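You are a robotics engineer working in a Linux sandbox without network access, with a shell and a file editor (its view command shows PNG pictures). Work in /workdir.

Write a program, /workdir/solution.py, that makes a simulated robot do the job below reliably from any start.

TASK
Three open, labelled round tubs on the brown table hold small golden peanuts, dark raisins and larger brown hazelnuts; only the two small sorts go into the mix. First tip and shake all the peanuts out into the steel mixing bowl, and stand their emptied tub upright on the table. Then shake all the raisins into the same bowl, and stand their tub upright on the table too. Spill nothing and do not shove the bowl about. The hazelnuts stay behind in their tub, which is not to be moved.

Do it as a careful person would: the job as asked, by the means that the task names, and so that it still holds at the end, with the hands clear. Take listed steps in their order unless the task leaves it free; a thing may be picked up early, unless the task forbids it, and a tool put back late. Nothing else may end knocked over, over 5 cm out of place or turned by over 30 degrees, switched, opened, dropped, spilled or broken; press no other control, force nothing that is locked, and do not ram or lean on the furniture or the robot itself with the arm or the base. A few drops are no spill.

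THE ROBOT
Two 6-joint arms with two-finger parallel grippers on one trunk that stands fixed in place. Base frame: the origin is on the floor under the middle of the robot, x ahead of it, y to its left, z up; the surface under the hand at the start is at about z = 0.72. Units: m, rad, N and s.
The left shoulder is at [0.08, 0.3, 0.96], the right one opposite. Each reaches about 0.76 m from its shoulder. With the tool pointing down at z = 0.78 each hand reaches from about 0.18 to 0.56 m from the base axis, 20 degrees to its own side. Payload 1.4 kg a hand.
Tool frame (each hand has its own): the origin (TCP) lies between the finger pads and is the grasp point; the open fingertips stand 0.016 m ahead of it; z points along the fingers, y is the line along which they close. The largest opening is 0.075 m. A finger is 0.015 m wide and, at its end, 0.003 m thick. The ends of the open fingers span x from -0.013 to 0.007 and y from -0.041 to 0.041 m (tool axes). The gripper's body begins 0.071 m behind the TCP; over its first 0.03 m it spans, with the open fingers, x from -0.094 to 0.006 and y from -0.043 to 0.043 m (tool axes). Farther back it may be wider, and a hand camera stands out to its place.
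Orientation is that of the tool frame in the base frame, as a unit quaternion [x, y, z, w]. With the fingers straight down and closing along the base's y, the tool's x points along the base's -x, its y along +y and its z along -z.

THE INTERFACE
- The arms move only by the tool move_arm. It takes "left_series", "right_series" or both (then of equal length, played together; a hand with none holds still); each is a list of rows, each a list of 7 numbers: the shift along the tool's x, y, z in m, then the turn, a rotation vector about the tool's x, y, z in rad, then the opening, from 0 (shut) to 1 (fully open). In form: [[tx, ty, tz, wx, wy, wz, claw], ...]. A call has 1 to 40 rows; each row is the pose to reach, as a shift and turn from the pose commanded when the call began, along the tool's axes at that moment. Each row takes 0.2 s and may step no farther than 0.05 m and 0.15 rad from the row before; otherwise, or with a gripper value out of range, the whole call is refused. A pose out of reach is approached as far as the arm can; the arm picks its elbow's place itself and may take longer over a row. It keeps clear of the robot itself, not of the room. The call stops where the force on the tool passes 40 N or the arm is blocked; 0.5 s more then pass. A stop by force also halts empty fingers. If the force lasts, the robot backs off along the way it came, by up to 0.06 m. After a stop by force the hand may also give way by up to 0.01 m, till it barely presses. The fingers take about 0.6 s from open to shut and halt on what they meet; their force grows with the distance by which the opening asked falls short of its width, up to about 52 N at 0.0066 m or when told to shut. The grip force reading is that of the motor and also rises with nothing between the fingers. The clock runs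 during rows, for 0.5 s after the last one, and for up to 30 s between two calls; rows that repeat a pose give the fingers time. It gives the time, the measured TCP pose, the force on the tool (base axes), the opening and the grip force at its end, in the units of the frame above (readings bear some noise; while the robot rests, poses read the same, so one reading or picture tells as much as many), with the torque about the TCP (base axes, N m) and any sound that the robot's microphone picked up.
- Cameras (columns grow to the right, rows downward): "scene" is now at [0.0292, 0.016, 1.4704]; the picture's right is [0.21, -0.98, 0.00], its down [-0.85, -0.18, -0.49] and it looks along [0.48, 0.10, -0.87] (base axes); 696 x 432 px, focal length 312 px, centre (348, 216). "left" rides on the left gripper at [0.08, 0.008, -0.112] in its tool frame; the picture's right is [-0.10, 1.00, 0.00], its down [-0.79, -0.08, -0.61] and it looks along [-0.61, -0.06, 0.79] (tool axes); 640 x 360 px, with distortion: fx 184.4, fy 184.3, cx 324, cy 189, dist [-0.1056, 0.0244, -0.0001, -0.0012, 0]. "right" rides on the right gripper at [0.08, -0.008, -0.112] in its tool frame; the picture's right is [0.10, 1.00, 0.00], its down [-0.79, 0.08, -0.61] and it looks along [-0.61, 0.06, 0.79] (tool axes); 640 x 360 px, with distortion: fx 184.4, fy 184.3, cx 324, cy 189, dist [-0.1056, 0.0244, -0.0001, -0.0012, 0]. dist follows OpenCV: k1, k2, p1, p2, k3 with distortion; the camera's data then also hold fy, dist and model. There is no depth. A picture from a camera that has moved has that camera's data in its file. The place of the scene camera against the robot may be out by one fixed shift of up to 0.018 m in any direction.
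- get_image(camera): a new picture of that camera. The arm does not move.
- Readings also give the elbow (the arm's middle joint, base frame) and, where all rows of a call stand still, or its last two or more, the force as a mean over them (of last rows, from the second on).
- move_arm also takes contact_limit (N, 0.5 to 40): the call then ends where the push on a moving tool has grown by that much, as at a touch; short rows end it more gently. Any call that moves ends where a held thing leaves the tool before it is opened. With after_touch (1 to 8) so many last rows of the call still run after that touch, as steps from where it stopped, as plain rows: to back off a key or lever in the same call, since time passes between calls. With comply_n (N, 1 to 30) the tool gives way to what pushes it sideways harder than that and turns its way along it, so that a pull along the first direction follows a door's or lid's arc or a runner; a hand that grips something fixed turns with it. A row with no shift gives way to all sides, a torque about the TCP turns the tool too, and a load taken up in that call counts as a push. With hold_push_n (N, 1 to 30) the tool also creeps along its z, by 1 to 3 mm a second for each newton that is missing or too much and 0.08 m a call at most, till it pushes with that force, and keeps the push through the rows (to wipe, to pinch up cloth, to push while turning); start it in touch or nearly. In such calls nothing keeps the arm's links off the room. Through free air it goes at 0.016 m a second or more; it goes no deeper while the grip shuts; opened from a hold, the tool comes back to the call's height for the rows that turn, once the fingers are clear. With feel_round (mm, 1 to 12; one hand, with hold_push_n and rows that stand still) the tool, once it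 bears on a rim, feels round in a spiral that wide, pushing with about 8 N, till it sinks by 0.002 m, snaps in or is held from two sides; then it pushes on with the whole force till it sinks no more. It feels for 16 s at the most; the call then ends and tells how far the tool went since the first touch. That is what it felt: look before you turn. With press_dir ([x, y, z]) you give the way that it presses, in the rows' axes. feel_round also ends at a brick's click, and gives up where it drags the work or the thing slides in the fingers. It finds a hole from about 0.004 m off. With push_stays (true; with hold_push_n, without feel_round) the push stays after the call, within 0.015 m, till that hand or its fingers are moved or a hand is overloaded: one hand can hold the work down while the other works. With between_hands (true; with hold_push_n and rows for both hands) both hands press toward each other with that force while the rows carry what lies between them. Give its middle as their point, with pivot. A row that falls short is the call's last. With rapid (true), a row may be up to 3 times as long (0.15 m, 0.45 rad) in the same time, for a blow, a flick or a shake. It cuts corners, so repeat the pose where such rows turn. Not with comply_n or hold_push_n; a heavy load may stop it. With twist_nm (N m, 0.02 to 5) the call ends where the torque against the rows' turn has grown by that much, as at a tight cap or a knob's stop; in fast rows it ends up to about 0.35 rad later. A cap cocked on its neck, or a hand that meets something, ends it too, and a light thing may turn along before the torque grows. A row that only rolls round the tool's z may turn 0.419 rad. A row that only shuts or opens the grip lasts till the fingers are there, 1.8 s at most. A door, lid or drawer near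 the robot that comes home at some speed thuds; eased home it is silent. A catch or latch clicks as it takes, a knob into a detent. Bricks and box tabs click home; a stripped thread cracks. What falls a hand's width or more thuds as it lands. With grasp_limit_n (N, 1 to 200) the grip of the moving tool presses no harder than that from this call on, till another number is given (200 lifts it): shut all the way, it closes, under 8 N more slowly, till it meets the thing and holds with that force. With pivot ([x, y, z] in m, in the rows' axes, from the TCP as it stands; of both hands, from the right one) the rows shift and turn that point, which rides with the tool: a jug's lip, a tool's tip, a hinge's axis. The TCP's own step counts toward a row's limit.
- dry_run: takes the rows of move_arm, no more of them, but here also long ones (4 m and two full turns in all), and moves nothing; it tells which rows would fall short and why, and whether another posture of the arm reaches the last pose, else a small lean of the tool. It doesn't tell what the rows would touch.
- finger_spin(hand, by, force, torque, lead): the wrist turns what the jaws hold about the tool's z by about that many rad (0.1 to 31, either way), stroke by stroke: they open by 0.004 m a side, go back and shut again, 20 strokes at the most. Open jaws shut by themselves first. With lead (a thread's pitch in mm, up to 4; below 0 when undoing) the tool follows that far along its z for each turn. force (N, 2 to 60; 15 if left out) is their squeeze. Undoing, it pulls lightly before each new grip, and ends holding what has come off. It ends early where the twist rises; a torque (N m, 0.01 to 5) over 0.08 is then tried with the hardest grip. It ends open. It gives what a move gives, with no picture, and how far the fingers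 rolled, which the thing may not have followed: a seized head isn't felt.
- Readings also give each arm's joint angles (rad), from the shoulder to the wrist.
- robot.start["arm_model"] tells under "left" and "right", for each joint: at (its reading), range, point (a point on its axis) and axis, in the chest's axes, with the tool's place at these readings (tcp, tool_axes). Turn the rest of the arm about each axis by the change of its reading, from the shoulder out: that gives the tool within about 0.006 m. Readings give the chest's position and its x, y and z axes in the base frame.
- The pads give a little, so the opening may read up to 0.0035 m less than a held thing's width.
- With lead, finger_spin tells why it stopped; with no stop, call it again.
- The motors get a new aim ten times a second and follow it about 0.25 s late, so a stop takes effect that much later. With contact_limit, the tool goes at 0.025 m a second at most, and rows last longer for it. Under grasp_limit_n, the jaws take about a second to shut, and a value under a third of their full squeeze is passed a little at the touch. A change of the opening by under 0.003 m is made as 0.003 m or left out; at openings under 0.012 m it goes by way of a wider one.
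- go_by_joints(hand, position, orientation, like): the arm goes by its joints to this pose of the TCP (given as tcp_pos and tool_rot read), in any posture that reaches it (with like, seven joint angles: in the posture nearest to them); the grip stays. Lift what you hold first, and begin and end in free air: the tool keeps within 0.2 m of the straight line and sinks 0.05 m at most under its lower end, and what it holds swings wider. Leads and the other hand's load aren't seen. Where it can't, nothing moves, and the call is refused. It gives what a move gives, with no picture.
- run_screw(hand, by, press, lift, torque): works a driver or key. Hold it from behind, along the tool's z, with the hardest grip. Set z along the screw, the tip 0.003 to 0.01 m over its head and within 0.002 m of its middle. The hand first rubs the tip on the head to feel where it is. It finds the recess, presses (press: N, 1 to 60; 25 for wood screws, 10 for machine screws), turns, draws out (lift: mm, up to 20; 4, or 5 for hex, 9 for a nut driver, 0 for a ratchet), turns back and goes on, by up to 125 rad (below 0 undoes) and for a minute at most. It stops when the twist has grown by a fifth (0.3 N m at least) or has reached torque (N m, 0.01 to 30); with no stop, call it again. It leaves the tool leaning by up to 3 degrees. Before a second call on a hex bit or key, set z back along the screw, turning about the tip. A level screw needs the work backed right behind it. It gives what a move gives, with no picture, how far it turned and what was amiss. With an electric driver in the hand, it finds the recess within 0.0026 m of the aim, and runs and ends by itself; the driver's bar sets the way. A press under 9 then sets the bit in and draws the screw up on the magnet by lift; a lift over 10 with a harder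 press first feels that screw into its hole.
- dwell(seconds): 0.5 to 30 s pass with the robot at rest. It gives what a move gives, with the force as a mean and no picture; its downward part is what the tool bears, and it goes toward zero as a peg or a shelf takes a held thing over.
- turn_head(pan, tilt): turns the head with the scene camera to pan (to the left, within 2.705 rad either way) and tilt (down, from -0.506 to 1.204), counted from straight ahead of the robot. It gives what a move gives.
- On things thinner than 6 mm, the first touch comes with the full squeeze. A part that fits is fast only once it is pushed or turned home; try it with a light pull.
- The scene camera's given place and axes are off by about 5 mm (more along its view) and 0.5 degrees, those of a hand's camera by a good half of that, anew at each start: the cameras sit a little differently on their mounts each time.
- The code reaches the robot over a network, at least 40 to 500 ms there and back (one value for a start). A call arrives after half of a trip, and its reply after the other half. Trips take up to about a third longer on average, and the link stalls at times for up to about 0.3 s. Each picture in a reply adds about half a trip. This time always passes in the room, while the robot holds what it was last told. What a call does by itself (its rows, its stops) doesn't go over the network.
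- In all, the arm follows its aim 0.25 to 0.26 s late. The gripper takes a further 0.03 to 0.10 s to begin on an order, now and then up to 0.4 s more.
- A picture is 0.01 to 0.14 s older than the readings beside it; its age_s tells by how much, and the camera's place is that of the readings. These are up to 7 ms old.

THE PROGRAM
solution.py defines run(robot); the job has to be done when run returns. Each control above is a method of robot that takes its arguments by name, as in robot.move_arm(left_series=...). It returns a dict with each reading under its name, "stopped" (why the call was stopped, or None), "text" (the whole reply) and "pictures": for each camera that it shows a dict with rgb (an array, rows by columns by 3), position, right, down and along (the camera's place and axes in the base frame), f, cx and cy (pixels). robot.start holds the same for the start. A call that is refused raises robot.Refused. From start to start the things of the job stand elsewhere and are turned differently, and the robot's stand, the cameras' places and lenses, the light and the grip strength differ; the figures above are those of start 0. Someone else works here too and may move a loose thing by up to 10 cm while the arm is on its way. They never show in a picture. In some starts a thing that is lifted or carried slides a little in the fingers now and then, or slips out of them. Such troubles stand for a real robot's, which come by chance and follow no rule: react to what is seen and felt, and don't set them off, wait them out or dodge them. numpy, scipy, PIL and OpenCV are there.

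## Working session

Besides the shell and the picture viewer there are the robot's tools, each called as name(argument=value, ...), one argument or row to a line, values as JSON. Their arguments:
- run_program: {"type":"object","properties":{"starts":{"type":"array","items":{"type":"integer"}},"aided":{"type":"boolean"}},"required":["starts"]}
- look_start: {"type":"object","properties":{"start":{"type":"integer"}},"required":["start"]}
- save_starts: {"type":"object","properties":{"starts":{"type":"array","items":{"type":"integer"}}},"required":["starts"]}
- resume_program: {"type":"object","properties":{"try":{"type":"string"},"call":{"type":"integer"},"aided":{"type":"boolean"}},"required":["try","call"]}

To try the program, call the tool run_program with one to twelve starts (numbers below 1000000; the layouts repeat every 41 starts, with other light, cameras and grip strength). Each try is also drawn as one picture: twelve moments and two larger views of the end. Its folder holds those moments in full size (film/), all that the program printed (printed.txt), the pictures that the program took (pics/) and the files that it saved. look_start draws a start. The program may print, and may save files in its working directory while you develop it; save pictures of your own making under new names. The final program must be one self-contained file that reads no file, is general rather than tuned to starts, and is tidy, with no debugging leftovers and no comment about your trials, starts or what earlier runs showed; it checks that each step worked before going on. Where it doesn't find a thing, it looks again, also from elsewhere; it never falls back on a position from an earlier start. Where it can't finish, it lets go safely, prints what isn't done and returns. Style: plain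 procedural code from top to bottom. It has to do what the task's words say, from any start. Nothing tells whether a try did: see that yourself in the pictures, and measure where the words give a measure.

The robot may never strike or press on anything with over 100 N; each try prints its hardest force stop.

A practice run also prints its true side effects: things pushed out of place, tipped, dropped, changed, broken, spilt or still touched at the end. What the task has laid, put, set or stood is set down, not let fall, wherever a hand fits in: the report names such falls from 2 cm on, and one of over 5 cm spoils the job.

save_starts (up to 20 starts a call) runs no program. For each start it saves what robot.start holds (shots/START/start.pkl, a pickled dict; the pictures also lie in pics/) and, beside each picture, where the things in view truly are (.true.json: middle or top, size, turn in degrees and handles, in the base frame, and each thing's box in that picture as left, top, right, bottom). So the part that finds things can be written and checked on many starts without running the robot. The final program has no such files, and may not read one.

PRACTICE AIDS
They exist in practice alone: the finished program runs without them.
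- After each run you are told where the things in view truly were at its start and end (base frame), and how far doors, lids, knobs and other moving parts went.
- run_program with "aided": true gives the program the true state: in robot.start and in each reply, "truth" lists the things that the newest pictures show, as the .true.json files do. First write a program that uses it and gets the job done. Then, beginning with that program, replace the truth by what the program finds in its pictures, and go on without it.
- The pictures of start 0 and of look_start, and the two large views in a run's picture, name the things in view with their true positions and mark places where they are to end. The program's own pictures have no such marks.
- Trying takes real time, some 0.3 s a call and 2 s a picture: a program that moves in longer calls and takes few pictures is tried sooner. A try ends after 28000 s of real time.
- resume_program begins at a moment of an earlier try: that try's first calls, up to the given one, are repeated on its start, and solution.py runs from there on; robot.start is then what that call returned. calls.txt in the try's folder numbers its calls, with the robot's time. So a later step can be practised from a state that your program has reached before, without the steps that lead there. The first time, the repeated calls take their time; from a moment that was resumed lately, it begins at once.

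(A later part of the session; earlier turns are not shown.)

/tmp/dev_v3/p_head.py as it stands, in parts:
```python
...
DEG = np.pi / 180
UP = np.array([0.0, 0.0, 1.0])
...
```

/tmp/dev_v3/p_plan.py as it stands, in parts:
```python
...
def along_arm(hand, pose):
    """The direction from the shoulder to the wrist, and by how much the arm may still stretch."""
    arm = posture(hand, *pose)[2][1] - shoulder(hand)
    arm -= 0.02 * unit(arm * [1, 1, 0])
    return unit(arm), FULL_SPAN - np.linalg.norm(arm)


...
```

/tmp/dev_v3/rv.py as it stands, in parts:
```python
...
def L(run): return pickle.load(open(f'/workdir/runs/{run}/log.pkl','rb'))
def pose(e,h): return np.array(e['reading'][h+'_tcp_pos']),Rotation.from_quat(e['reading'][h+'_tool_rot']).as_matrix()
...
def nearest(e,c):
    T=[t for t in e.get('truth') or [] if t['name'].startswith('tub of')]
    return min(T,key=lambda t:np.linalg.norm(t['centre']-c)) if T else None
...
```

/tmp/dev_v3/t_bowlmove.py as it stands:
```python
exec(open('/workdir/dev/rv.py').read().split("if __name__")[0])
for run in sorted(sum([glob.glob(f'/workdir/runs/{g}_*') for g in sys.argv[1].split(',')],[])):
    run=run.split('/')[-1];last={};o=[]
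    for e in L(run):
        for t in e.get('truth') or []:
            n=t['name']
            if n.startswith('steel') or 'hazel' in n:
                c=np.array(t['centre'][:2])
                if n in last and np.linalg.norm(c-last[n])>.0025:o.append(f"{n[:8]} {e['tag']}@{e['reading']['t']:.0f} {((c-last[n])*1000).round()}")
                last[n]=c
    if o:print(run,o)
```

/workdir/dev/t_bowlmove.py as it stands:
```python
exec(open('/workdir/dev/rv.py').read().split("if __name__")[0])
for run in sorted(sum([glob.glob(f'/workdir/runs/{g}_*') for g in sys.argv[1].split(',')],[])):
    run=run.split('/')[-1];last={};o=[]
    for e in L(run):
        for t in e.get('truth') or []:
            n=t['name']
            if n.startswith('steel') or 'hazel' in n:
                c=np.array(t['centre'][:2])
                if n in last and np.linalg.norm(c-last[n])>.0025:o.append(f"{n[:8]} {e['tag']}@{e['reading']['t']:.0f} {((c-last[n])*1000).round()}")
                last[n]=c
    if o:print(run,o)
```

```bash
cd /workdir && cat > dev/t_pivot.py <<'EOF'
exec(open('/workdir/dev/rv.py').read().split("if __name__")[0])
X=[];Y=[];far=[]
for run in sorted(glob.glob('/workdir/runs/02[0-246]*')):
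  run=run.split('/')[-1]
  for e in L(run):
    if e['tag'] not in('hover',) or 'seen' not in e:continue
    h=e['camera'];p,R=pose(e,h);c,a,s=e['seen'];t=nearest(e,c-a*.044)
    if not t or s<.4:continue
    w=np.cross(a,UP);mid=c-a*.044
    err=(p+np.cross(w,mid-p)+mid-p-t['centre'])[2]      # error of the TCP's height
    lever=-np.cross(w,R[:,2])[2];spare=along_arm(h,(p,R))[1]
    X.append((lever,1,spare));Y.append(err)
    if int(run[9:])%41 in(24,26) and spare<.03:far.append(f"{run[9:]}: pitch err {lever/DEG:.1f} deg, z err {err*1000:.0f}, spare {spare*1000:.0f}")
X=np.array(X);Y=np.array(Y)
for name,m in(('all',X[:,2]>-1),('stretched',X[:,2]<.03),('bent',X[:,2]>=.03)):
    k=np.linalg.lstsq(X[m,:2],Y[m],rcond=None)[0];print(name,m.sum(),'L, offset',k.round(3),'sd',Y[m].std().round(4),'->',(Y[m]-X[m,:2]@k).std().round(4),'lever mean/sd deg',(X[m,0].mean()/DEG).round(1),(X[m,0].std()/DEG).round(1))
print('\n'.join(far))
EOF
python3 dev/t_pivot.py; python3 dev/t_bowlmove.py 022,026; python3 dev/rv.py 026_start147 | grep -B12 -m1 "== lift" | cut -c1-170
```

```text
all 121 L, offset [ 0.277 -0.001] sd 0.01 -> 0.0063 lever mean/sd deg 0.7 1.6
stretched 53 L, offset [ 0.278 -0.002] sd 0.0122 -> 0.0085 lever mean/sd deg 0.7 1.8
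bent 68 L, offset [ 0.277 -0.001] sd 0.0077 -> 0.0037 lever mean/sd deg 0.6 1.4
65: pitch err -4.4 deg, z err -20, spare 1
106: pitch err -1.5 deg, z err -28, spare 13
106: pitch err 1.0 deg, z err -33, spare 29
24: pitch err -4.4 deg, z err -19, spare 2
24: pitch err -0.1 deg, z err -30, spare 19
67: pitch err 0.5 deg, z err 5, spare 25
147: pitch err -3.1 deg, z err -22, spare 6
149: pitch err 2.6 deg, z err 9, spare 17
149: pitch err -0.2 deg, z err 13, spare 7
022_start106 ['steel mi shut@72 [-10.  -1.]']
022_start24 ['steel mi lift@48 [-9. -1.]']
026_start147 ['steel mi shut@69 [-18.  -1.]', 'steel mi lift@79 [-14.  -4.]']
026_start149 ['tub of h in@280 [-2.  2.]']
  60.1 settled l dp[ 7 -1  8] dR[-1 -3  0] F[-4  0  4] gap 0.064 0.0 
  61.0 move l dp[11 -5 35] dR[-2 -4  0] F[-8  2  6] gap 0.064 0.1 
       == in s0.35 inhand [ 37 -43  25] ax [-0.42 -0.87 -0.25] dguess [ 10  -2 -11] true pea tilt 0 z[0.72, 0.808] err [ 11  -6 -36] seen tilt 6 B[0.492 0.102]
  68.6 move l dp[ 8  0 21] dR[-1 -2  0] F[2 0 2] gap 0.0038 49.9 
       == shut true pea tilt 56 z[0.695, 0.866] B[0.474 0.101]
  71.5 move l dp[-13   7 -38] dR[2 5 0] F[ 6 -2 -6] gap 0.0038 50.2 
  72.8 settled l dp[-14   7 -27] dR[2 5 0] F[ 5 -1 -4] gap 0.004 50.4 
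  73.9 move l dp[-16   8 -46] dR[2 6 0] F[ 5 -2 -6] gap 0.004 50.2 
  75.1 settled l dp[-12   4 -19] dR[2 5 0] F[ 1  1 -5] gap 0.004 50.4 
  76.0 move l dp[-16   8 -42] dR[2 5 0] F[-8  3 -1] gap 0.004 50.8 
  77.3 settled l dp[-10   3 -15] dR[2 5 0] F[-1  0 -3] gap 0.004 50.0 
  78.2 move l dp[-13   7 -35] dR[2 5 0] F[-2  1 -2] gap 0.004 50.1 
       == lift s0.26 inhand [  9 -46  -8] ax [-0.81 -0.07 -0.58] dguess [  7 -17 -19] true pea tilt 48 z[0.717, 0.88] err [  6  -2 -26] seen tilt 45 B[0.46  0.097]
```

```bash
cd /workdir && ls dev | head -80 && wc -l dev/p_*.py && cat dev/p_head.py dev/p_plan.py
```

```text
build.py
cands.pkl
e1.py
e2.py
e3.py
e4.py
e5.py
e6.py
e7.py
e8.py
e9.py
exp.py
kin.py
kin0.py
lib.py
m0.png
m1.png
m2.png
mont.py
nm.pkl
ov.py
p_dbg.py
p_do.py
p_head.py
p_plan.py
p_plan_old.py
p_see.py
rv.py
sc.py
sc2.py
show.py
t_a.py
t_bowl.py
t_bowl2.py
t_bowlmove.py
t_cal.py
t_depth.py
t_empty.py
t_false.py
t_far.py
t_fit.py
t_grip.py
t_hold.py
t_hold2.py
t_lag.py
t_lim.py
t_nb.py
t_nm.py
t_nm2.py
t_nm3.py
t_pivot.py
t_plan.py
t_plan2.py
t_prop.py
t_prop2.py
t_reach.py
t_reach2.py
t_sc.py
t_sc2.py
t_sc3.py
t_sc4.py
t_slip.py
t_survey.py
t_worst.py
t_x.py
t_z.py
z.png
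   28 dev/p_dbg.py
  452 dev/p_do.py
   21 dev/p_head.py
  408 dev/p_plan.py
  361 dev/p_plan_old.py
  261 dev/p_see.py
 1531 total
"""Pour the peanuts, then the raisins, into the steel bowl and stand both tubs upright again.

A tub is wider than the jaws, so it is pinched by its wall. A pose is a pair (position, rotation
matrix) in the base frame; a path is the same pair with one leading axis.
"""
import re

import cv2
import numpy as np
from scipy.optimize import linear_sum_assignment
from scipy.spatial.transform import Rotation

DEG = np.pi / 180
UP = np.array([0.0, 0.0, 1.0])
SIDE = {"left": 1, "right": -1}

TABLE_Z = 0.72
TUB_R, TUB_FOOT_R, TUB_H = 0.053, 0.046, 0.088
BOWL_R, BOWL_FOOT_R, BOWL_H = 0.099, 0.041, 0.1
TUB_Z, BOWL_Z = TABLE_Z + TUB_H, TABLE_Z + BOWL_H
TAPER = np.arctan2(TUB_R - TUB_FOOT_R, TUB_H)

# ---------------------------------------------------------------- geometry


def turn(axis, angle):
    """Rotation matrices about the x, y or z axis (0, 1, 2) for an array of angles."""
    angle = np.asarray(angle, float)
    i, j = (axis + 1) % 3, (axis + 2) % 3
    R = np.zeros(angle.shape + (3, 3))
    R[..., axis, axis] = 1
    R[..., i, i] = R[..., j, j] = np.cos(angle)
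    R[..., j, i] = np.sin(angle)
    R[..., i, j] = -np.sin(angle)
    return R


def rot(vector):
    vector = np.asarray(vector, float)
    return Rotation.from_rotvec(vector.reshape(-1, 3)).as_matrix().reshape(vector.shape + (3,))


def rotvec(R):
    return Rotation.from_matrix(R.reshape(-1, 3, 3)).as_rotvec().reshape(R.shape[:-1])


def apply(R, v):
    return (R @ np.asarray(v, float)[..., None])[..., 0]


def inverse(R):
    return np.swapaxes(R, -1, -2)


def unit(v):
    return v / np.maximum(np.linalg.norm(v, axis=-1, keepdims=True), 1e-9)


def ring(radius, z, count):
    a = np.arange(count) * 2 * np.pi / count
    return np.stack([radius * np.cos(a), radius * np.sin(a), np.full(count, z)], -1)


def at_height(xy, z):
    xy = np.asarray(xy, float)
    return np.concatenate([xy[..., :2], np.full(xy.shape[:-1] + (1,), z)], -1)


def between(a, b, count):
    """The straight path from pose a to pose b, both included."""
    s = np.linspace(0, 1, count)[:, None]
    return a[0] + s * (b[0] - a[0]), a[1] @ rot(s * rotvec(a[1].T @ b[1]))


def through(poses, count):
    parts = [between(a, b, count) for a, b in zip(poses, poses[1:])]
    return np.concatenate([p for p, _ in parts]), np.concatenate([R for _, R in parts])


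def apart(a, b):
    """The distance and the angle between two poses."""
    return np.linalg.norm(b[0] - a[0]), np.linalg.norm(rotvec(a[1].T @ b[1]))


def in_steps(poses, step, swing):
    """The way from the first pose through the others, in steps of at most step (m) and swing (rad)."""
    steps = []
    for a, b in zip(poses, poses[1:]):
        distance, angle = apart(a, b)
        steps += list(zip(*between(a, b, int(max(distance / step, angle / swing)) + 2)))[1:]
    return steps


def raised(pose, by):
    return pose[0] + UP * by, pose[1]


# ---------------------------------------------------------------- the arms and what is in their way

UPPER_ARM, FOREARM, FOREARM_BEND = 0.264, np.hypot(0.245, 0.06), np.arctan2(0.06, 0.245)
# Beyond this span from shoulder to wrist the elbow is nearly straight, and the readings can't be trusted.
FULL_SPAN = 0.506
JOINT_LOW = np.array([-1.7, -1.5, 0.0, -1.53, -1.48, -2.05])
JOINT_HIGH = np.array([1.7, 2.0, 3.0, 1.53, 1.48, 2.05])
# Balls that cover the hand, in the tool frame: x, y, z, radius. The first six are the fingers.
HAND_BALLS = np.array([
    [-0.003, 0.028, 0.005, 0.012], [-0.003, -0.028, 0.005, 0.012],
    [-0.012, 0.034, -0.028, 0.02], [-0.012, -0.034, -0.028, 0.02],
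    [-0.015, 0.042, -0.058, 0.024], [-0.015, -0.042, -0.058, 0.024],
    [-0.06, 0.03, -0.066, 0.03], [-0.06, -0.03, -0.066, 0.03], [-0.025, 0, -0.085, 0.032],
    [-0.044, 0, -0.12, 0.034], [-0.044, 0, -0.166, 0.04],
    [0.035, 0, -0.125, 0.014], [0.084, 0, -0.119, 0.023]])
ARM_RADII = np.array([0.045, 0.045, 0.045, 0.045])
TUB_POINTS = np.concatenate([ring(TUB_R, 0, 12), ring((TUB_R + TUB_FOOT_R) / 2, -TUB_H / 2, 12),
                             ring(TUB_FOOT_R, -TUB_H, 12)])
CARRY_Z = BOWL_Z + 0.05


def shoulder(hand):
    return np.array([0.06, 0.3 * SIDE[hand], 0.96])


def homeward(hand, pose):
    """The level direction from the tool to its shoulder."""
    return unit((shoulder(hand) - pose[0]) * [1, 1, 0])


def park_pose(hand):
    s = SIDE[hand]
    return np.array([0.28, 0.45 * s, 1.07]), turn(2, s * 34 * DEG) @ turn(1, 130 * DEG)


def posture(hand, p, R):
    """Inverse kinematics: joint angles, room left in the joints (rad), and points along the arm."""
    x, z = R[..., 0], R[..., 2]
    wrist = p - 0.1663 * z - 0.044 * x
    d = wrist - shoulder(hand)
    yaw = np.arctan2(d[..., 1], d[..., 0])
    out = np.stack([np.cos(yaw), np.sin(yaw), 0 * yaw], -1)
    pitch = np.arctan2(-z[..., 2], (z * out).sum(-1))
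    swing = np.arcsin(np.clip(np.cross(out, z)[..., 2], -1, 1))
    back = np.sin(pitch)[..., None] * out + np.cos(pitch)[..., None] * UP
    roll = np.arctan2((x * np.cross(back, z)).sum(-1), -(x * back).sum(-1))
    r = np.hypot(d[..., 0], d[..., 1]) - 0.02 - 0.074 * np.cos(pitch)
    h = d[..., 2] + 0.074 * np.sin(pitch)
    span = np.hypot(r, h)
    rise = np.arccos(np.clip((UPPER_ARM**2 + span**2 - FOREARM**2) / (2 * UPPER_ARM * span), -1, 1))
    bend = np.arccos(np.clip((span**2 - UPPER_ARM**2 - FOREARM**2) / (2 * UPPER_ARM * FOREARM), -1, 1))
    lean = np.pi / 2 - np.arctan2(h, r) - rise
    elbow = bend + FOREARM_BEND
    q = np.stack([yaw, lean, elbow, pitch - lean - elbow + np.pi / 2, swing, roll], -1)
    room = np.minimum(np.minimum(q - JOINT_LOW, JOINT_HIGH - q).min(-1), 7 * (FULL_SPAN - span))
    root = shoulder(hand) + 0.02 * out
    knuckle = root + r[..., None] * out + h[..., None] * UP
    crook = root + UPPER_ARM * (np.sin(lean)[..., None] * out + np.cos(lean)[..., None] * UP)
    points = np.stack([wrist + 0.07 * back, knuckle, 0.7 * knuckle + 0.3 * crook,
                       0.4 * knuckle + 0.6 * crook], -2)
    return q, room, points


def along_arm(hand, pose):
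    """The direction from the shoulder to the wrist, and by how much the arm may still stretch."""
    arm = posture(hand, *pose)[2][1] - shoulder(hand)
    arm -= 0.02 * unit(arm * [1, 1, 0])
    return unit(arm), FULL_SPAN - np.linalg.norm(arm)


def within_reach(hand, pose):
    along, spare = along_arm(hand, pose)
    return pose[0] + along * min(spare, 0), pose[1]


def arm_balls(hand, p, R):
    """Joint angles, joint room, and the centres and radii of balls that cover hand and forearm."""
    q, room, points = posture(hand, p, R)
    centres = p[..., None, :] + HAND_BALLS[:, :3] @ inverse(R)
    return q, room, np.concatenate([centres, points], -2), np.concatenate([HAND_BALLS[:, 3], ARM_RADII])


def tub_points(p, R, hold):
    """Points on a held tub. hold is the pose of the middle of its rim in the tool frame."""
    return p[..., None, :] + (hold[0] + TUB_POINTS @ hold[1].T) @ inverse(R)


def obstacles(world, but=None):
    """The bowl and the tubs as upright cylinders: x, y, radius, top."""
    return np.array([[*xy, BOWL_R, BOWL_Z] if name == "bowl" else [*xy, TUB_R + 0.002, TUB_Z]
                     for name, xy in world.items() if name != but])


def clearance(hand, points, radii, things):
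    """Least distance from balls to the cylinders, the robot's deck and the parked other hand."""
    best = np.full(points.shape[:-1], 1.0)
    for x, y, radius, top in things:
        aside = np.hypot(points[..., 0] - x, points[..., 1] - y) - radius
        above = points[..., 2] - top
        best = np.minimum(best, np.hypot(np.maximum(aside, 0), np.maximum(above, 0))
                          + np.minimum(np.maximum(aside, above), 0))
    deck = np.abs(points - [0, 0, 0.85]) - [0.155, 0.435, 0.02]
    best = np.minimum(best, np.linalg.norm(np.maximum(deck, 0), axis=-1) + np.minimum(deck.max(-1), 0))
    for centre, radius in (([0.06, 0.3, 0.92], 0.06), ([0.06, -0.3, 0.92], 0.06),
                           ([0.21, -0.4 * SIDE[hand], 1.13], 0.14)):
        best = np.minimum(best, np.linalg.norm(points - centre, axis=-1) - radius)
    return (best - radii).min(-1)


def strain(room, clear):
    """Cost of passing near a joint's end or near an obstacle; infinite where it is too near."""
    cost = 3 * np.exp(-np.maximum(room, 0) / 0.06) + 4 * np.exp(-np.maximum(clear, 0) / 0.012)
    return np.where((room > 0) & (clear > 0), cost + 500 * np.maximum(0.009 - clear, 0), np.inf)


def path_strain(hand, path, things, hold=None):
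    """The worst strain along paths (last leading axis), with a tub in the hand or without."""
    q, room, centres, radii = arm_balls(hand, *path)
    clear = np.minimum(clearance(hand, centres, radii, things),
                       (centres[..., 2] - radii).min(-1) - TABLE_Z - 0.002)
    if hold is not None:
        clear = np.minimum(clear, clearance(hand, tub_points(*path, hold), -0.004, things))
    smooth = np.abs(np.diff(q, axis=-2)).max(axis=(-1, -2), initial=0) < 0.8
    return np.where(smooth, strain(room.min(-1), clear.min(-1)), np.inf)


# ---------------------------------------------------------------- planning

PINCH_DEPTH = 0.028
POUR_SLANTS, CARRY_SLANTS = np.array([44, 49, 54]) * DEG, np.array([0, 18, 32]) * DEG
TIPS = np.array([0, 8, 16, 24, 30, 36, 42, 48]) * DEG
REGRASP_COST = 5.0


def pinch(side, slant, tip=0.0):
    """Tool pose in the frame of a tub's rim, for a pinch of the wall at y = side * TUB_R.

    slant leans the fingers along the wall, toward +x. tip leans them across it, toward the middle,
    which reaches farther: the upper finger hooks the rim, and the tub tilts while the fingers close.
    """
    ahead = 0.5 * (PINCH_DEPTH * np.tan(slant) + 0.007 / np.cos(slant) - 0.016 * np.sin(slant)) - 0.007
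    across = side * (TUB_R - 0.0035 - 0.003 * np.sin(slant) + 0.02 * np.sin(tip) ** 2)
    depth = PINCH_DEPTH + 0.02 * (1 - np.cos(tip))
    return np.stack(np.broadcast_arrays(ahead, across, -depth), -1), turn(0, -side * (TAPER + tip)) @ turn(1, np.pi - slant)


def sinking(tip):
    """How far the hand follows the rim down while the tub tilts between the closing fingers."""
    return 0.032 * (1 - np.cos(tip))


def flip(pose):
    """The tub's pose in the tool frame from the tool's pose in the tub's frame, or the other way."""
    return -pose[1].T @ pose[0], pose[1].T


def on_tub(xy, heading, grip):
    """Tool pose for a pinch of a standing tub whose rim frame is turned by heading."""
    F = turn(2, heading)
    return at_height(xy, TUB_Z) + apply(F, grip[0]), F @ grip[1]


def approach(pose):
    """The poses to look from and to hover at before the fingers go down over the wall."""
    p, R = pose
    flat = R[..., 2] * [1, 1, 0]
    nod = np.cross(UP, unit(flat)) * np.minimum(0.45 * np.arccos(-R[..., 2, 2]), 22 * DEG)[..., None]
    look = p + UP * 0.108 - unit(flat) * (0.02 + 0.12 * (flat * flat).sum(-1, keepdims=True))
    return (look, rot(nod) @ R), (p + UP * 0.066 - 0.006 * flat, rot(0.4 * nod) @ R)


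def approach_strain(hand, pose, things, sink=0.0):
    poses = *approach(pose), raised(pose, -sink)
    return path_strain(hand, (np.stack([p for p, _ in poses], -2), np.stack([R for _, R in poses], -3)), things)


def pour_poses(frames, hold, bowl):
    """Tool poses that keep a tub's lowest lip just short of the bowl's middle, low over its rim."""
    axis = frames[..., 2]
    toward = unit(axis * [1, 1, 0] + 0.1 * axis[..., -1:, :] * [1, 1, 0] * np.maximum(axis[..., 2:], 0))
    cos, sin = axis[..., 2:], np.linalg.norm(axis[..., :2], axis=-1, keepdims=True)
    lip = at_height(bowl, BOWL_Z + 0.028) - 0.012 * toward + UP * (TUB_H + 0.02) * np.maximum(cos, 0)
    R = frames @ hold[1].T
    return lip - TUB_R * (cos * toward - sin * UP) - apply(R, hold[0]), R, lip


def pour_strain(hand, frames, hold, world, name):
    p, R, lip = pour_poses(frames, hold, world["bowl"])
    cost = path_strain(hand, (p, R), obstacles(world, name), hold)
    _, _, centres, radii = arm_balls(hand, p, R)
    offset = centres - lip[..., None, :]
    offset[..., 2] = np.maximum(offset[..., 2], 0)
    stream = (np.linalg.norm(offset, axis=-1) - radii).min(-1)
    pinch_low = frames[..., 2, 1] * np.sign(flip(hold)[0][1]) < 0.1
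    flowing = frames[..., 2, 2] < np.cos(65 * DEG)
    return np.where((flowing & ((stream < 0.03) | pinch_low)).any(-1), np.inf, cost)


def plan_pours(hand, hold, world, name, start=None):
    """Ways to pour, best first: the cost, and the tub's frames from upright, or from start, to mouth down."""
    way, lip, tilt = np.meshgrid(np.arange(0, 360, 10) * DEG, np.arange(-80, 81, 16) * DEG,
                                 np.arange(108, 133, 6) * DEG, indexing="ij")
    ends = (turn(2, way) @ turn(1, tilt) @ turn(2, -lip)).reshape(-1, 3, 3)
    shortfall = ((132 * DEG - tilt.ravel()) / (12 * DEG)) ** 2
    end_cost = pour_strain(hand, ends[:, None], hold, world, name) + shortfall
    order = [i for i in np.argsort(end_cost)[:24 if start is None else 300] if np.isfinite(end_cost[i])]
    if not order:
        return []
    reach = world["bowl"] - shoulder(hand)[:2]
    upright = turn(2, np.arctan2(reach[1], reach[0]) + np.arange(-60, 61, 15) * DEG)
    starts = upright[:, None] if start is None else start[None, None]
    spin = rotvec(ends[order] @ inverse(starts))
    frames = rot(spin[:, :, None] * np.linspace(0, 1, 14)[:, None]) @ starts[:, :, None]
    cost = (pour_strain(hand, frames, hold, world, name) + shortfall[order]
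            + 0.3 * np.linalg.norm(spin, axis=-1) - 0.6)
    cost[frames[..., 2, 2].argmin(-1) < 12] = np.inf
    pours = [(cost[i, j], rot(spin[i, j] * np.linspace(0, 1, 61)[:, None]) @ starts[i, 0])
             for i, j in enumerate(cost.argmin(1)) if np.isfinite(cost[i, j])]
    return sorted(pours, key=lambda pour: pour[0])


def plan_carry(hand, low, high, hold, things):
    """Cost and poses of the way from a tub on the table (tool pose low) up and across to tool pose high."""
    home = homeward(hand, low)
    foot = tub_points(*low, hold)[:, 2].min()
    first = max(TABLE_Z + 0.035 - foot, 0.01)
    best = np.inf, None
    for shift in (0.0, 0.025, 0.05, 0.08, -0.03, -0.06):
        for early in (0.0, 0.4):
            poses = [(low[0] + UP * first + home * shift * early, low[1]),
                     (low[0] + UP * max(CARRY_Z - foot, first) + home * shift, low[1]), high]
            cost = path_strain(hand, through(poses, 8), things, hold) + 3 * abs(shift) + 0.02 * early
            if cost < best[0]:
                best = cost, poses
    return best


def plan_carry_and_pour(hand, low, hold, world, name, pours):
    """The best of pours, counting the way there from tool pose low: cost, frames and the poses of that way."""
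    best = np.inf, None, None
    for cost, frames in pours:
        p, R, _ = pour_poses(frames, hold, world["bowl"])
        carry_cost, poses = plan_carry(hand, low, (p[0], R[0]), hold, obstacles(world, name))
        if cost + 0.5 * carry_cost < best[0]:
            best = cost + 0.5 * carry_cost, frames, poses
    return best


def pour_table(world, name):
    """For each hand, side of the tub and slant of the fingers: the ways to pour."""
    return [(hand, side, slant, plan_pours(hand, flip(pinch(side, slant)), world, name) if slant in POUR_SLANTS else [])
            for hand in SIDE for side in (1, -1) for slant in (*POUR_SLANTS, *CARRY_SLANTS)]


def plan_pick(table, world, name):
    """The best pinch of a tub: one that allows a pour, else one to bring it nearer. None if there is none."""
    things = obstacles(world, name)
    headings = np.arange(0, 360, 4) * DEG
    options = []
    for hand, side, slant, pours in table:
        poses = on_tub(world[name], headings[:, None] + 0 * TIPS, pinch(side, slant, TIPS))
        own = approach_strain(hand, poses, things, sinking(TIPS)[:, None]) + (TIPS / (35 * DEG)) ** 2
        for i, j in zip(*np.unravel_index(np.argsort(own, axis=None)[:3], own.shape)):
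            options.append((own[i, j] + (pours[0][0] if pours else REGRASP_COST), own[i, j], pours,
                            {"hand": hand, "side": side, "slant": slant, "heading": headings[i], "tip": TIPS[j]}))
    best = None
    for least, own, pours, pick in sorted(options, key=lambda option: option[0])[:30]:
        if least >= (best["cost"] if best else np.inf):
            break
        hold = flip(pinch(pick["side"], pick["slant"]))
        rest, _, _ = plan_carry_and_pour(pick["hand"], pick_pose(pick, world[name]), hold, world, name, pours[:2])
        pick["cost"] = own + min(rest, REGRASP_COST)
        if not best or pick["cost"] < best["cost"]:
            best = pick
    return best


def plan_far_pick(table, world, name, shortfalls):
    """Like plan_pick, but if need be for a pinch that falls short of the wall by one of shortfalls."""
    for short in (0, *shortfalls):
        pick = plan_pick(table, {**world, name: world[name] - [short, 0]}, name)
        if pick:
            return pick
    return None


def pick_pose(pick, xy, z=TUB_Z):
    p, R = on_tub(xy, pick["heading"], pinch(pick["side"], pick["slant"], pick["tip"]))
    return within_reach(pick["hand"], (p + UP * (z - TUB_Z), R))


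def plan_place(hand, now, hold, world, name, spots, next_name):
    """Where to stand a held tub: the place, and the tool's poses from now to just over it. None if nowhere.

    spots holds x, y and a cost for each bare place. The tub called next_name has to stay easy to take.
    """
    things = obstacles(world, name)
    gaps = (np.linalg.norm(spots[:, None, :2] - things[:, :2], axis=-1) - things[:, 2] - TUB_R).min(1)
    spots, gaps = spots[gaps > 0.02], gaps[gaps > 0.02]
    if not len(spots):
        return None
    foot = tub_points(*now, hold)[:, 2].min()
    high = now if foot > BOWL_Z else (now[0] + UP * (CARRY_Z - foot) + 0.04 * homeward(hand, now), now[1])
    reach = spots[:, :2] - shoulder(hand)[:2]
    headings = np.arctan2(reach[:, 1], reach[:, 0])[:, None] + np.arange(-96, 97, 12) * DEG
    p, R = on_tub(spots[:, None, :2], headings, flip(hold))
    cost = approach_strain(hand, (p, R), things) + 0.1 * np.linalg.norm(rotvec(R @ now[1].T), axis=-1)
    cost += (spots[:, 2] + 2 * np.exp(-(gaps - 0.02) / 0.015)
             + 1.5 * np.linalg.norm(spots[:, :2] - world[name], axis=-1))[:, None]
    table = pour_table({**world, name: np.array([9.0, 9.0])}, next_name) if next_name else None
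    best, tried = None, []
    for i in np.argsort(cost.min(1)):
        j = cost[i].argmin()
        if len(tried) == (16 if next_name == name else 8) or not np.isfinite(cost[i, j]):
            break
        if any(np.linalg.norm(spots[i, :2] - other) < 0.05 for other in tried):
            continue
        tried.append(spots[i, :2])
        low = p[i, j], R[i, j]
        carry_cost, poses = plan_carry(hand, low, high, hold, things)
        if foot < BOWL_Z - 0.04 and np.linalg.norm(spots[i, :2] - world[name]) < 0.15:
            # A short way is better made just over the table, where a tub that slips has not far to fall.
            slide_cost = path_strain(hand, between(now, raised(low, 0.035), 8), things, hold) - 2
            if slide_cost < carry_cost:
                carry_cost, poses = slide_cost, [raised(low, 0.035)]
        total = cost[i, j] + 0.5 * carry_cost
        if next_name and np.isfinite(total):
            pick = plan_pick(table, {**world, name: spots[i, :2]}, next_name)
            total += pick["cost"] if pick else 20
        if total < (best["cost"] if best else np.inf):
            best = {"cost": total, "xy": spots[i, :2], "heading": headings[i, j], "poses": poses[::-1]}
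    return best
```

```bash
cd /workdir && cat dev/p_do.py
```

```text
# ---------------------------------------------------------------- moving

FULL_GAP, PINCH_GAP = 0.075, 0.064


class Hitch(Exception):
    """A step has not worked."""


def pose_of(bot, hand):
    reading = bot["reading"]
    return np.array(reading[hand + "_tcp_pos"]), Rotation.from_quat(reading[hand + "_tool_rot"]).as_matrix()


def holds_wall(bot, hand):
    return bot["gap"][hand] == 0 and 0.0004 < bot["reading"][hand + "_finger_gap"] < 0.02


def play(bot, hand, poses, gaps):
    """Command one row for each pose, and return the number of the row at which the call ended."""
    p0, R0 = bot["aim"][hand]
    rows = np.array([[*R0.T @ (p - p0), *rotvec(R0.T @ R), gap / FULL_GAP] for (p, R), gap in zip(poses, gaps)])
    bot["reading"] = bot["robot"].move_arm(**{hand + "_series": rows.tolist()})
    note(bot, "move", hand=hand, goal=poses[-1])  #DBG
    remarks = [str(value) for key, value in bot["reading"].items() if key == "stopped" or "out of reach" in key]
    row = re.search(r"row (\d+)", " ".join(remarks))
    bot["aim"][hand] = pose_of(bot, hand) if row else poses[-1]
    return int(row[1]) if row else len(rows)


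def glide(bot, hand, poses, step=0.02, swing=0.08):
    """Go straight from pose to pose, passing over what is out of reach."""
    ahead = in_steps([bot["aim"][hand], *(within_reach(hand, (p + bot["trim"], R)) for p, R in poses)], step, swing)
    snags = 0
    while ahead:
        lead = in_steps([bot["aim"][hand], ahead[0]], 0.048, 0.12)[:-1]
        rows = (lead + ahead)[:40]
        ahead = ahead[max(play(bot, hand, rows, [bot["gap"][hand]] * len(rows)) - len(lead), 1):]
        stop = bot["reading"]["stopped"] or ""
        if bot["gap"][hand] == 0 and not holds_wall(bot, hand):
            raise Hitch("the tub is not in the fingers")
        # An arm that only lags, or a tub that has only slid in the fingers, is no reason to give up.
        snags += bool(stop)
        if snags > 2 or "force" in stop or "outside" in stop:
            raise Hitch(stop)


def settle(bot):
    bot["reading"] = bot["robot"].dwell(seconds=0.6)


def reach(bot, hand, poses, step, within):
    """Glide, then trim the command by what the soft joints have missed of the last pose."""
    glide(bot, hand, poses, step)
    goal = within_reach(hand, poses[-1])
    for _ in range(3):
        settle(bot)
        miss = goal[0] - pose_of(bot, hand)[0]
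        note(bot, "settled", hand=hand, goal=goal)  #DBG
        along, spare = along_arm(hand, goal)
        if spare < 0.014:
            # A small correction along an arm that is nearly stretched would throw the hand up or down.
            miss -= along * (miss @ along)
        if np.linalg.norm(miss) < within:
            break
        bot["trim"] = np.clip(bot["trim"] + miss, -0.025, 0.025)
        glide(bot, hand, [goal], 0.01)
    if apart(pose_of(bot, hand), goal)[0] > within + 0.015:
        raise Hitch("the arm does not get where it is sent")


def swing_to(bot, hand, pose):
    """Go by the joints to a pose high over the table."""
    bot["trim"] = np.zeros(3)
    try:
        bot["reading"] = bot["robot"].go_by_joints(hand=hand, position=pose[0].tolist(),
                                                   orientation=Rotation.from_matrix(pose[1]).as_quat().tolist())
        note(bot, "joints", hand=hand, goal=pose)  #DBG
        bot["aim"][hand] = pose_of(bot, hand) if bot["reading"]["stopped"] else pose
    except bot["robot"].Refused:
        print("REFUSED joints")  #DBG
        glide(bot, hand, [pose], 0.03, 0.12)
    if bot["reading"]["stopped"]:
        raise Hitch(bot["reading"]["stopped"])


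def set_gap(bot, hand, gap, sink=0.0):
    """Open or shut the fingers slowly, so that they don't fling the tub, while the hand goes down by sink."""
    bot["gap"][hand] = gap
    for _ in range(4):
        now = min(bot["reading"][hand + "_finger_gap"], FULL_GAP)
        shares = np.append(np.linspace(0, 1, max(int(abs(gap - now) / 0.0032), 1) + 1)[1:], 1)
        gaps = now + shares * (gap - now)
        # The last of the way is shut at once, which gives the full squeeze.
        play(bot, hand, [raised(bot["aim"][hand], -sink * share) for share in shares], gaps * (gaps > 0.011))
        sink = 0.0
        if not bot["reading"]["stopped"]:
            break


def park(bot, hand):
    """Lift the empty hand clear of the table and take it out of the scene camera's view."""
    if bot["gap"][hand] == 0:
        set_gap(bot, hand, PINCH_GAP)
    p, R = pose_of(bot, hand)
    if np.linalg.norm(p - park_pose(hand)[0]) < 0.05:
        return
    if p[2] < 0.95:
        inward = homeward(hand, (p, R)) * (np.linalg.norm(shoulder(hand) - p) > 0.55)
        way = [approach((p, R))[1]] if p[2] < BOWL_Z + 0.02 else []
        glide(bot, hand, [*way, (at_height(p + 0.04 * inward, 0.98), R)], 0.03)
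    swing_to(bot, hand, park_pose(hand))


# ---------------------------------------------------------------- looking

TUBS = ("peanuts", "raisins", "hazelnuts")
VIEWS = (("scene", 0.0, 0.95), ("scene", 0.35, 0.8), ("scene", -0.35, 1.1), ("left", 0, 0), ("right", 0, 0))


def snap(bot, camera):
    """A picture, and the part of it that the hand which carries the camera fills."""
    settle(bot)
    reply = bot["robot"].get_image(camera=camera)
    note(bot, bot.get("tag"), reply=reply, camera=camera)  #DBG
    picture = reply["pictures"][camera]
    if camera == "scene":
        return {**picture, "position": picture["position"] + at_height(bot["shift"], 0)}, None
    return picture, hand_mask(picture, pose_of(bot, camera), bot["reading"][camera + "_finger_gap"])


def survey(bot):
    """Park the hands and find the bowl and the tubs, from more views if need be. Returns the names found."""
    for hand in SIDE:
        park(bot, hand)
    found = {}
    bot["tag"] = "survey"  #DBG
    for camera, pan, tilt in VIEWS:
        if camera == "scene":
            bot["reading"] = bot["robot"].turn_head(pan=pan, tilt=tilt)
        else:
            swing_to(bot, camera, (np.array([0.34, 0.2 * SIDE[camera], 0.99]), turn(1, 160 * DEG)))
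        picture, hidden = snap(bot, camera)
        if camera != "scene":
            park(bot, camera)
        elif not pan:
            bot["overview"] = picture
        for name, xy in find_things(picture, TUBS, bot["world"], bot["poured"], hidden).items():
            if name not in found and all(np.linalg.norm(xy - other) > 0.09 for other in found.values()):
                found[name] = xy
        if len(found) == 1 + len(TUBS):
            break
    print("  survey", camera, pan, {k[:3]: v.round(2).tolist() for k, v in found.items()}) if pan or len(found) < 4 else 0  #DBG
    bot["world"].update(found)
    return set(found)


def watch(bot, but):
    """Follow what has been moved, as far as the scene camera sees past the arm. Returns the names moved."""
    world = bot["world"]
    bot["tag"] = "watch"  #DBG
    found = find_things(snap(bot, "scene")[0], [name for name in TUBS if name in world and name != but],
                        world, bot["poured"])
    moved = {name: xy for name, xy in found.items() if 0.025 < np.linalg.norm(xy - world[name]) < 0.15}
    print("  MOVED", {k: (v - world[k]).round(3).tolist() for k, v in moved.items()}) if moved else 0  #DBG
    world.update(moved)
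    return set(moved)


def correct_scene(bot, error):
    """Take up the scene camera's error of place, as a hand camera has measured it from near."""
    bot["shift"] = bot["shift"] + error
    bot["world"].update({name: xy + error for name, xy in bot["world"].items()})
    bot["overview"]["position"] = bot["overview"]["position"] + at_height(error, 0)


def see_tub(bot, hand, guess, axis, shift, lean, least):
    """The middle of the rim of a standing tub near guess, and its axis, as the hand's camera sees them.

    The tub stands upright, so its seeming lean is the error of the hand's reading; that is taken out of its place.
    """
    picture, hidden = snap(bot, hand)
    p, _ = pose_of(bot, hand)
    guess = p + rot(np.cross(UP, axis)) @ (guess - p)
    bot["log"][-1].update(guess=(guess, axis))  #DBG
    centre, axis, score = fit(picture, edge_maps(picture, 5, hidden), "tub", guess, axis, shift, lean)
    bot["log"][-1].update(seen=(centre, axis, score))  #DBG
    if score < least:
        raise Hitch("the tub is not where it was seen")
    return p + rot(np.cross(axis, UP)) @ (centre - p), axis


def see_hold(bot, hand):
    """Measure anew how the tub lies in the fingers. Returns the picture and its edge maps."""
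    picture, hidden = snap(bot, hand)
    maps = edge_maps(picture, 5, hidden)
    p, R = pose_of(bot, hand)
    in_tool = {**picture, "position": R.T @ (picture["position"] - p),
               **{way: R.T @ picture[way] for way in ("right", "down", "along")}}
    centre, frame = bot["hold"]
    side = np.sign(centre[1])
    # The wall runs through the jaws, so the tub is free only to slide along them and turn between them.
    centre[1] = side * (TUB_R - 0.004)
    axis = unit(frame[:, 2] * [1, 0, 1] + [0, side * TAPER, 0])
    bot["log"][-1].update(guess=(p + R @ centre, R @ axis))  #DBG
    # As long as the jaws stand as they did at the last look, it has hardly moved.
    gap = bot["reading"][hand + "_finger_gap"]
    slack = 0.5 if abs(gap - bot["gap seen"]) < 0.0005 else 1.0
    bot["gap seen"] = gap
    best = fit(in_tool, maps, "tub", centre, axis, [0.008 * slack, 0.003, 0.008 * slack], [2 * DEG, 7 * DEG * slack])
    if best[2] < 0.34:
        # It may have slid and sagged far. But jaws that stand wide still have much of the wall between them.
        centre, frame = flip(pinch(-side, 0.8 * bot["slant"]))
        far = fit(in_tool, maps, "tub", centre - 0.012 * frame[:, 2], frame[:, 2], [0.013, 0.003, 0.013],
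                  [2 * DEG, 12 * DEG])
        if far[2] > best[2] + 0.02 and far[0] @ far[1] > 4 * gap - 0.018:
            best = far
    centre, axis, _ = best
    bot["log"][-1].update(seen=(p + R @ centre, R @ axis, best[2]))  #DBG
    x = unit(np.cross([0, 1, 0], axis))
    bot["hold"] = centre, np.stack([x, np.cross(axis, x), axis], -1)
    return picture, maps


def hold_is_poor(bot, hand):
    """Whether the fingers have only the brim. The more of the curved wall they have, the wider they stand."""
    return 3 * bot["reading"][hand + "_finger_gap"] - flip(bot["hold"])[0][2] < 0.023


# ---------------------------------------------------------------- the steps of the job


def go_and_look(bot, name):
    """Bring a hand near a tub and measure it. Returns the pinch to make, the middle of the rim and the axis."""
    world = bot["world"]
    table = pour_table(world, name)
    pick = plan_far_pick(table, world, name, (0.01, 0.02, 0.035))
    if not pick:
        raise Hitch("no hand reaches the tub")
    hand = pick["hand"]
    look, _ = approach(pick_pose(pick, world[name]))
    swing_to(bot, hand, (look[0] + UP * 0.08 + 0.03 * homeward(hand, look), look[1]))
    bot["gap"][hand] = PINCH_GAP
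    glide(bot, hand, [look])
    if watch(bot, name):
        raise Hitch("something has been moved")
    bot["tag"] = "look"  #DBG
    centre, axis = see_tub(bot, hand, at_height(world[name], TUB_Z), UP, 0.018, 3 * DEG, 0.42)
    error = centre[:2] - world[name]
    if np.linalg.norm(error) > 0.025:
        # Either the tub has been moved or the scene camera is off. A second survey tells which.
        before = world[name]
        if name in survey(bot) and np.linalg.norm(world[name] - before) < 0.012:
            correct_scene(bot, error)
        print("  error", error.round(3), "now", (world[name] - centre[:2]).round(3), "shift", bot["shift"].round(3))  #DBG
        raise Hitch("the tub is not where it was seen")
    correct_scene(bot, error)
    table = [row for row in table if row[:3] == (hand, pick["side"], pick["slant"])]
    pick = plan_far_pick(table, world, name, (0.008, 0.016))
    if not pick:
        raise Hitch("the hand does not reach the tub")
    print(name, hand, pick["side"], *(f"{k} {pick[k] / DEG:.0f}" for k in ("slant", "tip", "heading")), f"{pick['cost']:.1f}")  #DBG
    return pick, centre, axis


def take(bot, name):
    """Pinch a tub's wall and lift it off the table. Returns the hand."""
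    pick, centre, axis = go_and_look(bot, name)
    hand = pick["hand"]
    reach(bot, hand, approach(pick_pose(pick, centre, centre[2])), 0.015, 0.005)
    bot["tag"] = "hover"  #DBG
    centre, axis = see_tub(bot, hand, centre, unit(0.7 * axis + 0.3 * UP), 0.007, 2 * DEG, 0.3)
    pose = pick_pose(pick, centre, centre[2])
    reach(bot, hand, [pose], 0.015, 0.003)
    bot["tag"] = "in"; see_tub(bot, hand, centre, axis, 0.006, 2 * DEG, 0)  #DBG
    bot["taken"], bot["slant"] = (name, pose), pick["slant"]
    bot["hold"], bot["gap seen"] = flip(pinch(pick["side"], pick["slant"])), FULL_GAP
    set_gap(bot, hand, 0.0, sinking(pick["tip"]))
    for _ in range(2):
        if holds_wall(bot, hand) and bot["reading"][hand + "_gripper_force"] < 42:
            print("  RESQUEEZE", bot["reading"][hand + "_gripper_force"])  #DBG
            play(bot, hand, [bot["aim"][hand]] * 3, [0.0095, 0, 0])
    peek(bot, hand, "shut")  #DBG
    if not holds_wall(bot, hand):
        raise Hitch("the fingers have missed the tub's wall")
    # On its way up, and with a load, the hand hangs below its command.
    bot["trim"] = UP * 0.012
    reach(bot, hand, [raised(pose, 0.028)], 0.008, 0.01)
    bot["tag"] = "lift"  #DBG
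    see_hold(bot, hand)
    if hold_is_poor(bot, hand):
        raise Hitch("the fingers hold only the brim")
    return hand


def carry_to_bowl(bot, hand, name):
    """Bring the tub upright over the bowl. Returns the frames of the pour, or None if this hold allows none."""
    for _ in range(3):
        pours = plan_pours(hand, bot["hold"], bot["world"], name)
        _, frames, poses = plan_carry_and_pour(hand, pose_of(bot, hand), bot["hold"], bot["world"], name, pours)
        if poses is None:
            break
        reach(bot, hand, poses[:2], 0.015, 0.008)
        glide(bot, hand, poses[2:])
        if "bowl" not in watch(bot, name):
            return frames
    return None


def pour(bot, hand, name, frames):
    """Tip the tub and shake it out over the bowl, then bring it upright again."""
    world = bot["world"]
    trail = list(zip(*pour_poses(frames, bot["hold"], world["bowl"])[:2]))
    trail = trail[:np.argmax(frames[:, 2, 2] < np.cos(48 * DEG))]
    try:
        glide(bot, hand, trail[::2] + trail[-1:])
        bot["tag"] = "half"  #DBG
        picture, maps = see_hold(bot, hand)
        tub = tub_points(*pose_of(bot, hand), bot["hold"])
        maps[region(picture, tub, 6) & ~region(picture, 0.85 * tub + 0.15 * tub.mean(0))] = UNSEEN
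        bowl, _, score = fit(picture, maps, "bowl", at_height(world["bowl"], BOWL_Z), UP, [0.02, 0.02, 0.006], 3 * DEG)
        bot["log"][-1].update(bowl=(bowl, score, world["bowl"]))  #DBG
        if score < (0.3 if np.linalg.norm(bowl[:2] - world["bowl"]) < 0.045 else 0.38):
            raise Hitch("the bowl is not where it was seen")
        world["bowl"] = bowl[:2]
        pours = plan_pours(hand, bot["hold"], world, name, bot["aim"][hand][1] @ bot["hold"][1])
        if not pours or hold_is_poor(bot, hand):
            raise Hitch("the tub has slid too far in the fingers")
        frames = pours[0][1][::2]
        p, R, _ = pour_poses(frames, bot["hold"], world["bowl"])
        trail += list(zip(p, R))
        bot["poured"].append(name)
        shake = np.where(np.arange(len(p)) % 2, -0.03, 0.012) * (frames[:, 2, 2] < np.cos(95 * DEG))
        glide(bot, hand, list(zip(p + shake[:, None] * frames[:, :, 2], R)), 0.048)
        peek(bot, hand, "tipped")  #DBG
        glide(bot, hand, [(p[-1] + by * frames[-1, :, 2], R[-1]) for by in [0] + [-0.032, 0.012] * 7 + [-0.015]], 0.048)
        peek(bot, hand, "shaken")  #DBG
    finally:
        now = np.argmin([apart(pose_of(bot, hand), pose)[1] for pose in trail])
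        glide(bot, hand, [raised(pose, 0.012) for pose in trail[max(now - 3, 0)::-3] + trail[:1]], 0.03, 0.12)


def lower_and_release(bot, hand, pose):
    """Lower the tub till the table stops it, which should be at pose, then open and draw the hand away."""
    bot["trim"] = np.zeros(3)
    glide(bot, hand, [raised(pose, 0.04), raised(pose, 0.022)], 0.008)
    stalls = 0
    for _ in range(14):
        before = pose_of(bot, hand)[0][2] - pose[0][2]
        play(bot, hand, [raised(bot["aim"][hand], -by) for by in (0.003, 0.006)], [0, 0])
        height = pose_of(bot, hand)[0][2] - pose[0][2]
        peek(bot, hand, "lower")  #DBG
        stalls = stalls + 1 if before - height < 0.0025 else 0
        if stalls >= (1 if height < 0.004 else 2 if height < 0.02 else 3) or height < -0.025 or bot["reading"]["stopped"]:
            break
    if height > 0.035:
        raise Hitch("the tub does not come down to the table")
    set_gap(bot, hand, PINCH_GAP)
    peek(bot, hand, "open")  #DBG
    look, hover = approach(raised(pose, max(height, 0) + 0.01))
    glide(bot, hand, [hover, look], 0.015)
    peek(bot, hand, "left")  #DBG


def put_down(bot, hand):
    """Stand the held tub on a bare part of the table, and strike it off the list if it is seen to be empty."""
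    world, name = bot["world"], bot["taken"][0]
    waiting = [other for other in bot["to do"] if other in world and (other != name or name not in bot["poured"])]
    bot["tag"] = "back"  #DBG
    see_hold(bot, hand)
    place = plan_place(hand, pose_of(bot, hand), bot["hold"], world, name,
                       bare_spots(bot["overview"], world, name), waiting[0] if waiting else None)
    if not place:
        raise Hitch("there is no free place for the tub")
    print("  place", place["xy"].round(2), f"{place['cost']:.1f}", len(place["poses"]))  #DBG
    glide(bot, hand, place["poses"][:-1] + [raised(place["poses"][-1], 0.005)])
    bot["tag"] = "down"  #DBG
    picture, _ = see_hold(bot, hand)
    if name in bot["poured"] and name in bot["to do"]:
        p, R = pose_of(bot, hand)
        if not pieces_left(picture, p + R @ bot["hold"][0], R @ bot["hold"][1], world, name):
            bot["to do"].remove(name)
        elif bot["poured"].count(name) == 3:
            print(f"Not done: some {name} seem to stay in their tub")
            bot["to do"].remove(name)
        else:  #DBG
            print("  PIECES LEFT")  #DBG
    lower_and_release(bot, hand, on_tub(place["xy"], place["heading"], flip(bot["hold"])))
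    world[name] = place["xy"]


def put_back(bot, hand):
    """Stand the held tub where it was taken up."""
    name, (p, R) = bot["taken"]
    home = homeward(hand, (p, R))
    # A tub that tilted in the pinch has swung its foot outward; the hand makes up for that where it has room.
    for nearer in np.linspace(0.07 * abs(R[2, 1]), 0, 5):
        if clearance(hand, *arm_balls(hand, p + nearer * home, R)[2:], obstacles(bot["world"], name)) > 0.012:
            break
    now = pose_of(bot, hand)
    if np.linalg.norm((now[0] - p)[:2]) > 0.04:
        height = max(now[0][2], CARRY_Z + TUB_H)
        glide(bot, hand, [(at_height(now[0], height), now[1]), (at_height(p + 0.05 * home, height), R)])
    lower_and_release(bot, hand, (p + nearer * home, R))


def empty_tub(bot, name):
    """One go at a tub: find it, take it, pour it out and stand it down."""
    missing = {"bowl", name} - survey(bot)
    if missing:
        raise Hitch("not found: " + ", ".join(sorted(missing)))
    hand = take(bot, name)
    frames = carry_to_bowl(bot, hand, name)
    if frames is not None:
        pour(bot, hand, name, frames)
    put_down(bot, hand)


def let_go(bot):
    """Stand down what a hand still holds, and take the hands away from the table."""
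    for hand in SIDE:
        for stand_down in (put_down, put_back, put_back):
            try:
                if holds_wall(bot, hand):
                    stand_down(bot, hand)
                park(bot, hand)
                break
            except (Hitch, bot["robot"].Refused) as why:
                print(f"The {hand} hand could not be cleared at once: {why}")


def run(robot):
    bot = {"robot": robot, "reading": robot.start, "gap": {hand: FULL_GAP for hand in SIDE}, "trim": np.zeros(3),
           "world": {}, "shift": np.zeros(2), "to do": ["peanuts", "raisins"], "poured": []}
    bot["aim"] = {hand: pose_of(bot, hand) for hand in SIDE}
    bot["log"] = []  #DBG
    ATEXIT.append(bot)  #DBG
    for _ in range(12):
        try:
            if bot["to do"]:
                empty_tub(bot, bot["to do"][0])
            else:
                for name in sorted({"bowl", *TUBS} - survey(bot)):
                    print(f"Not seen standing at the end: {name}")
                return
        except (Hitch, robot.Refused) as why:
            print(f"Starting over: {why}")
            let_go(bot)
    let_go(bot)
    print("Not done:", ", ".join(f"emptying the tub of {name}" for name in bot["to do"]) or "the last look")
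```

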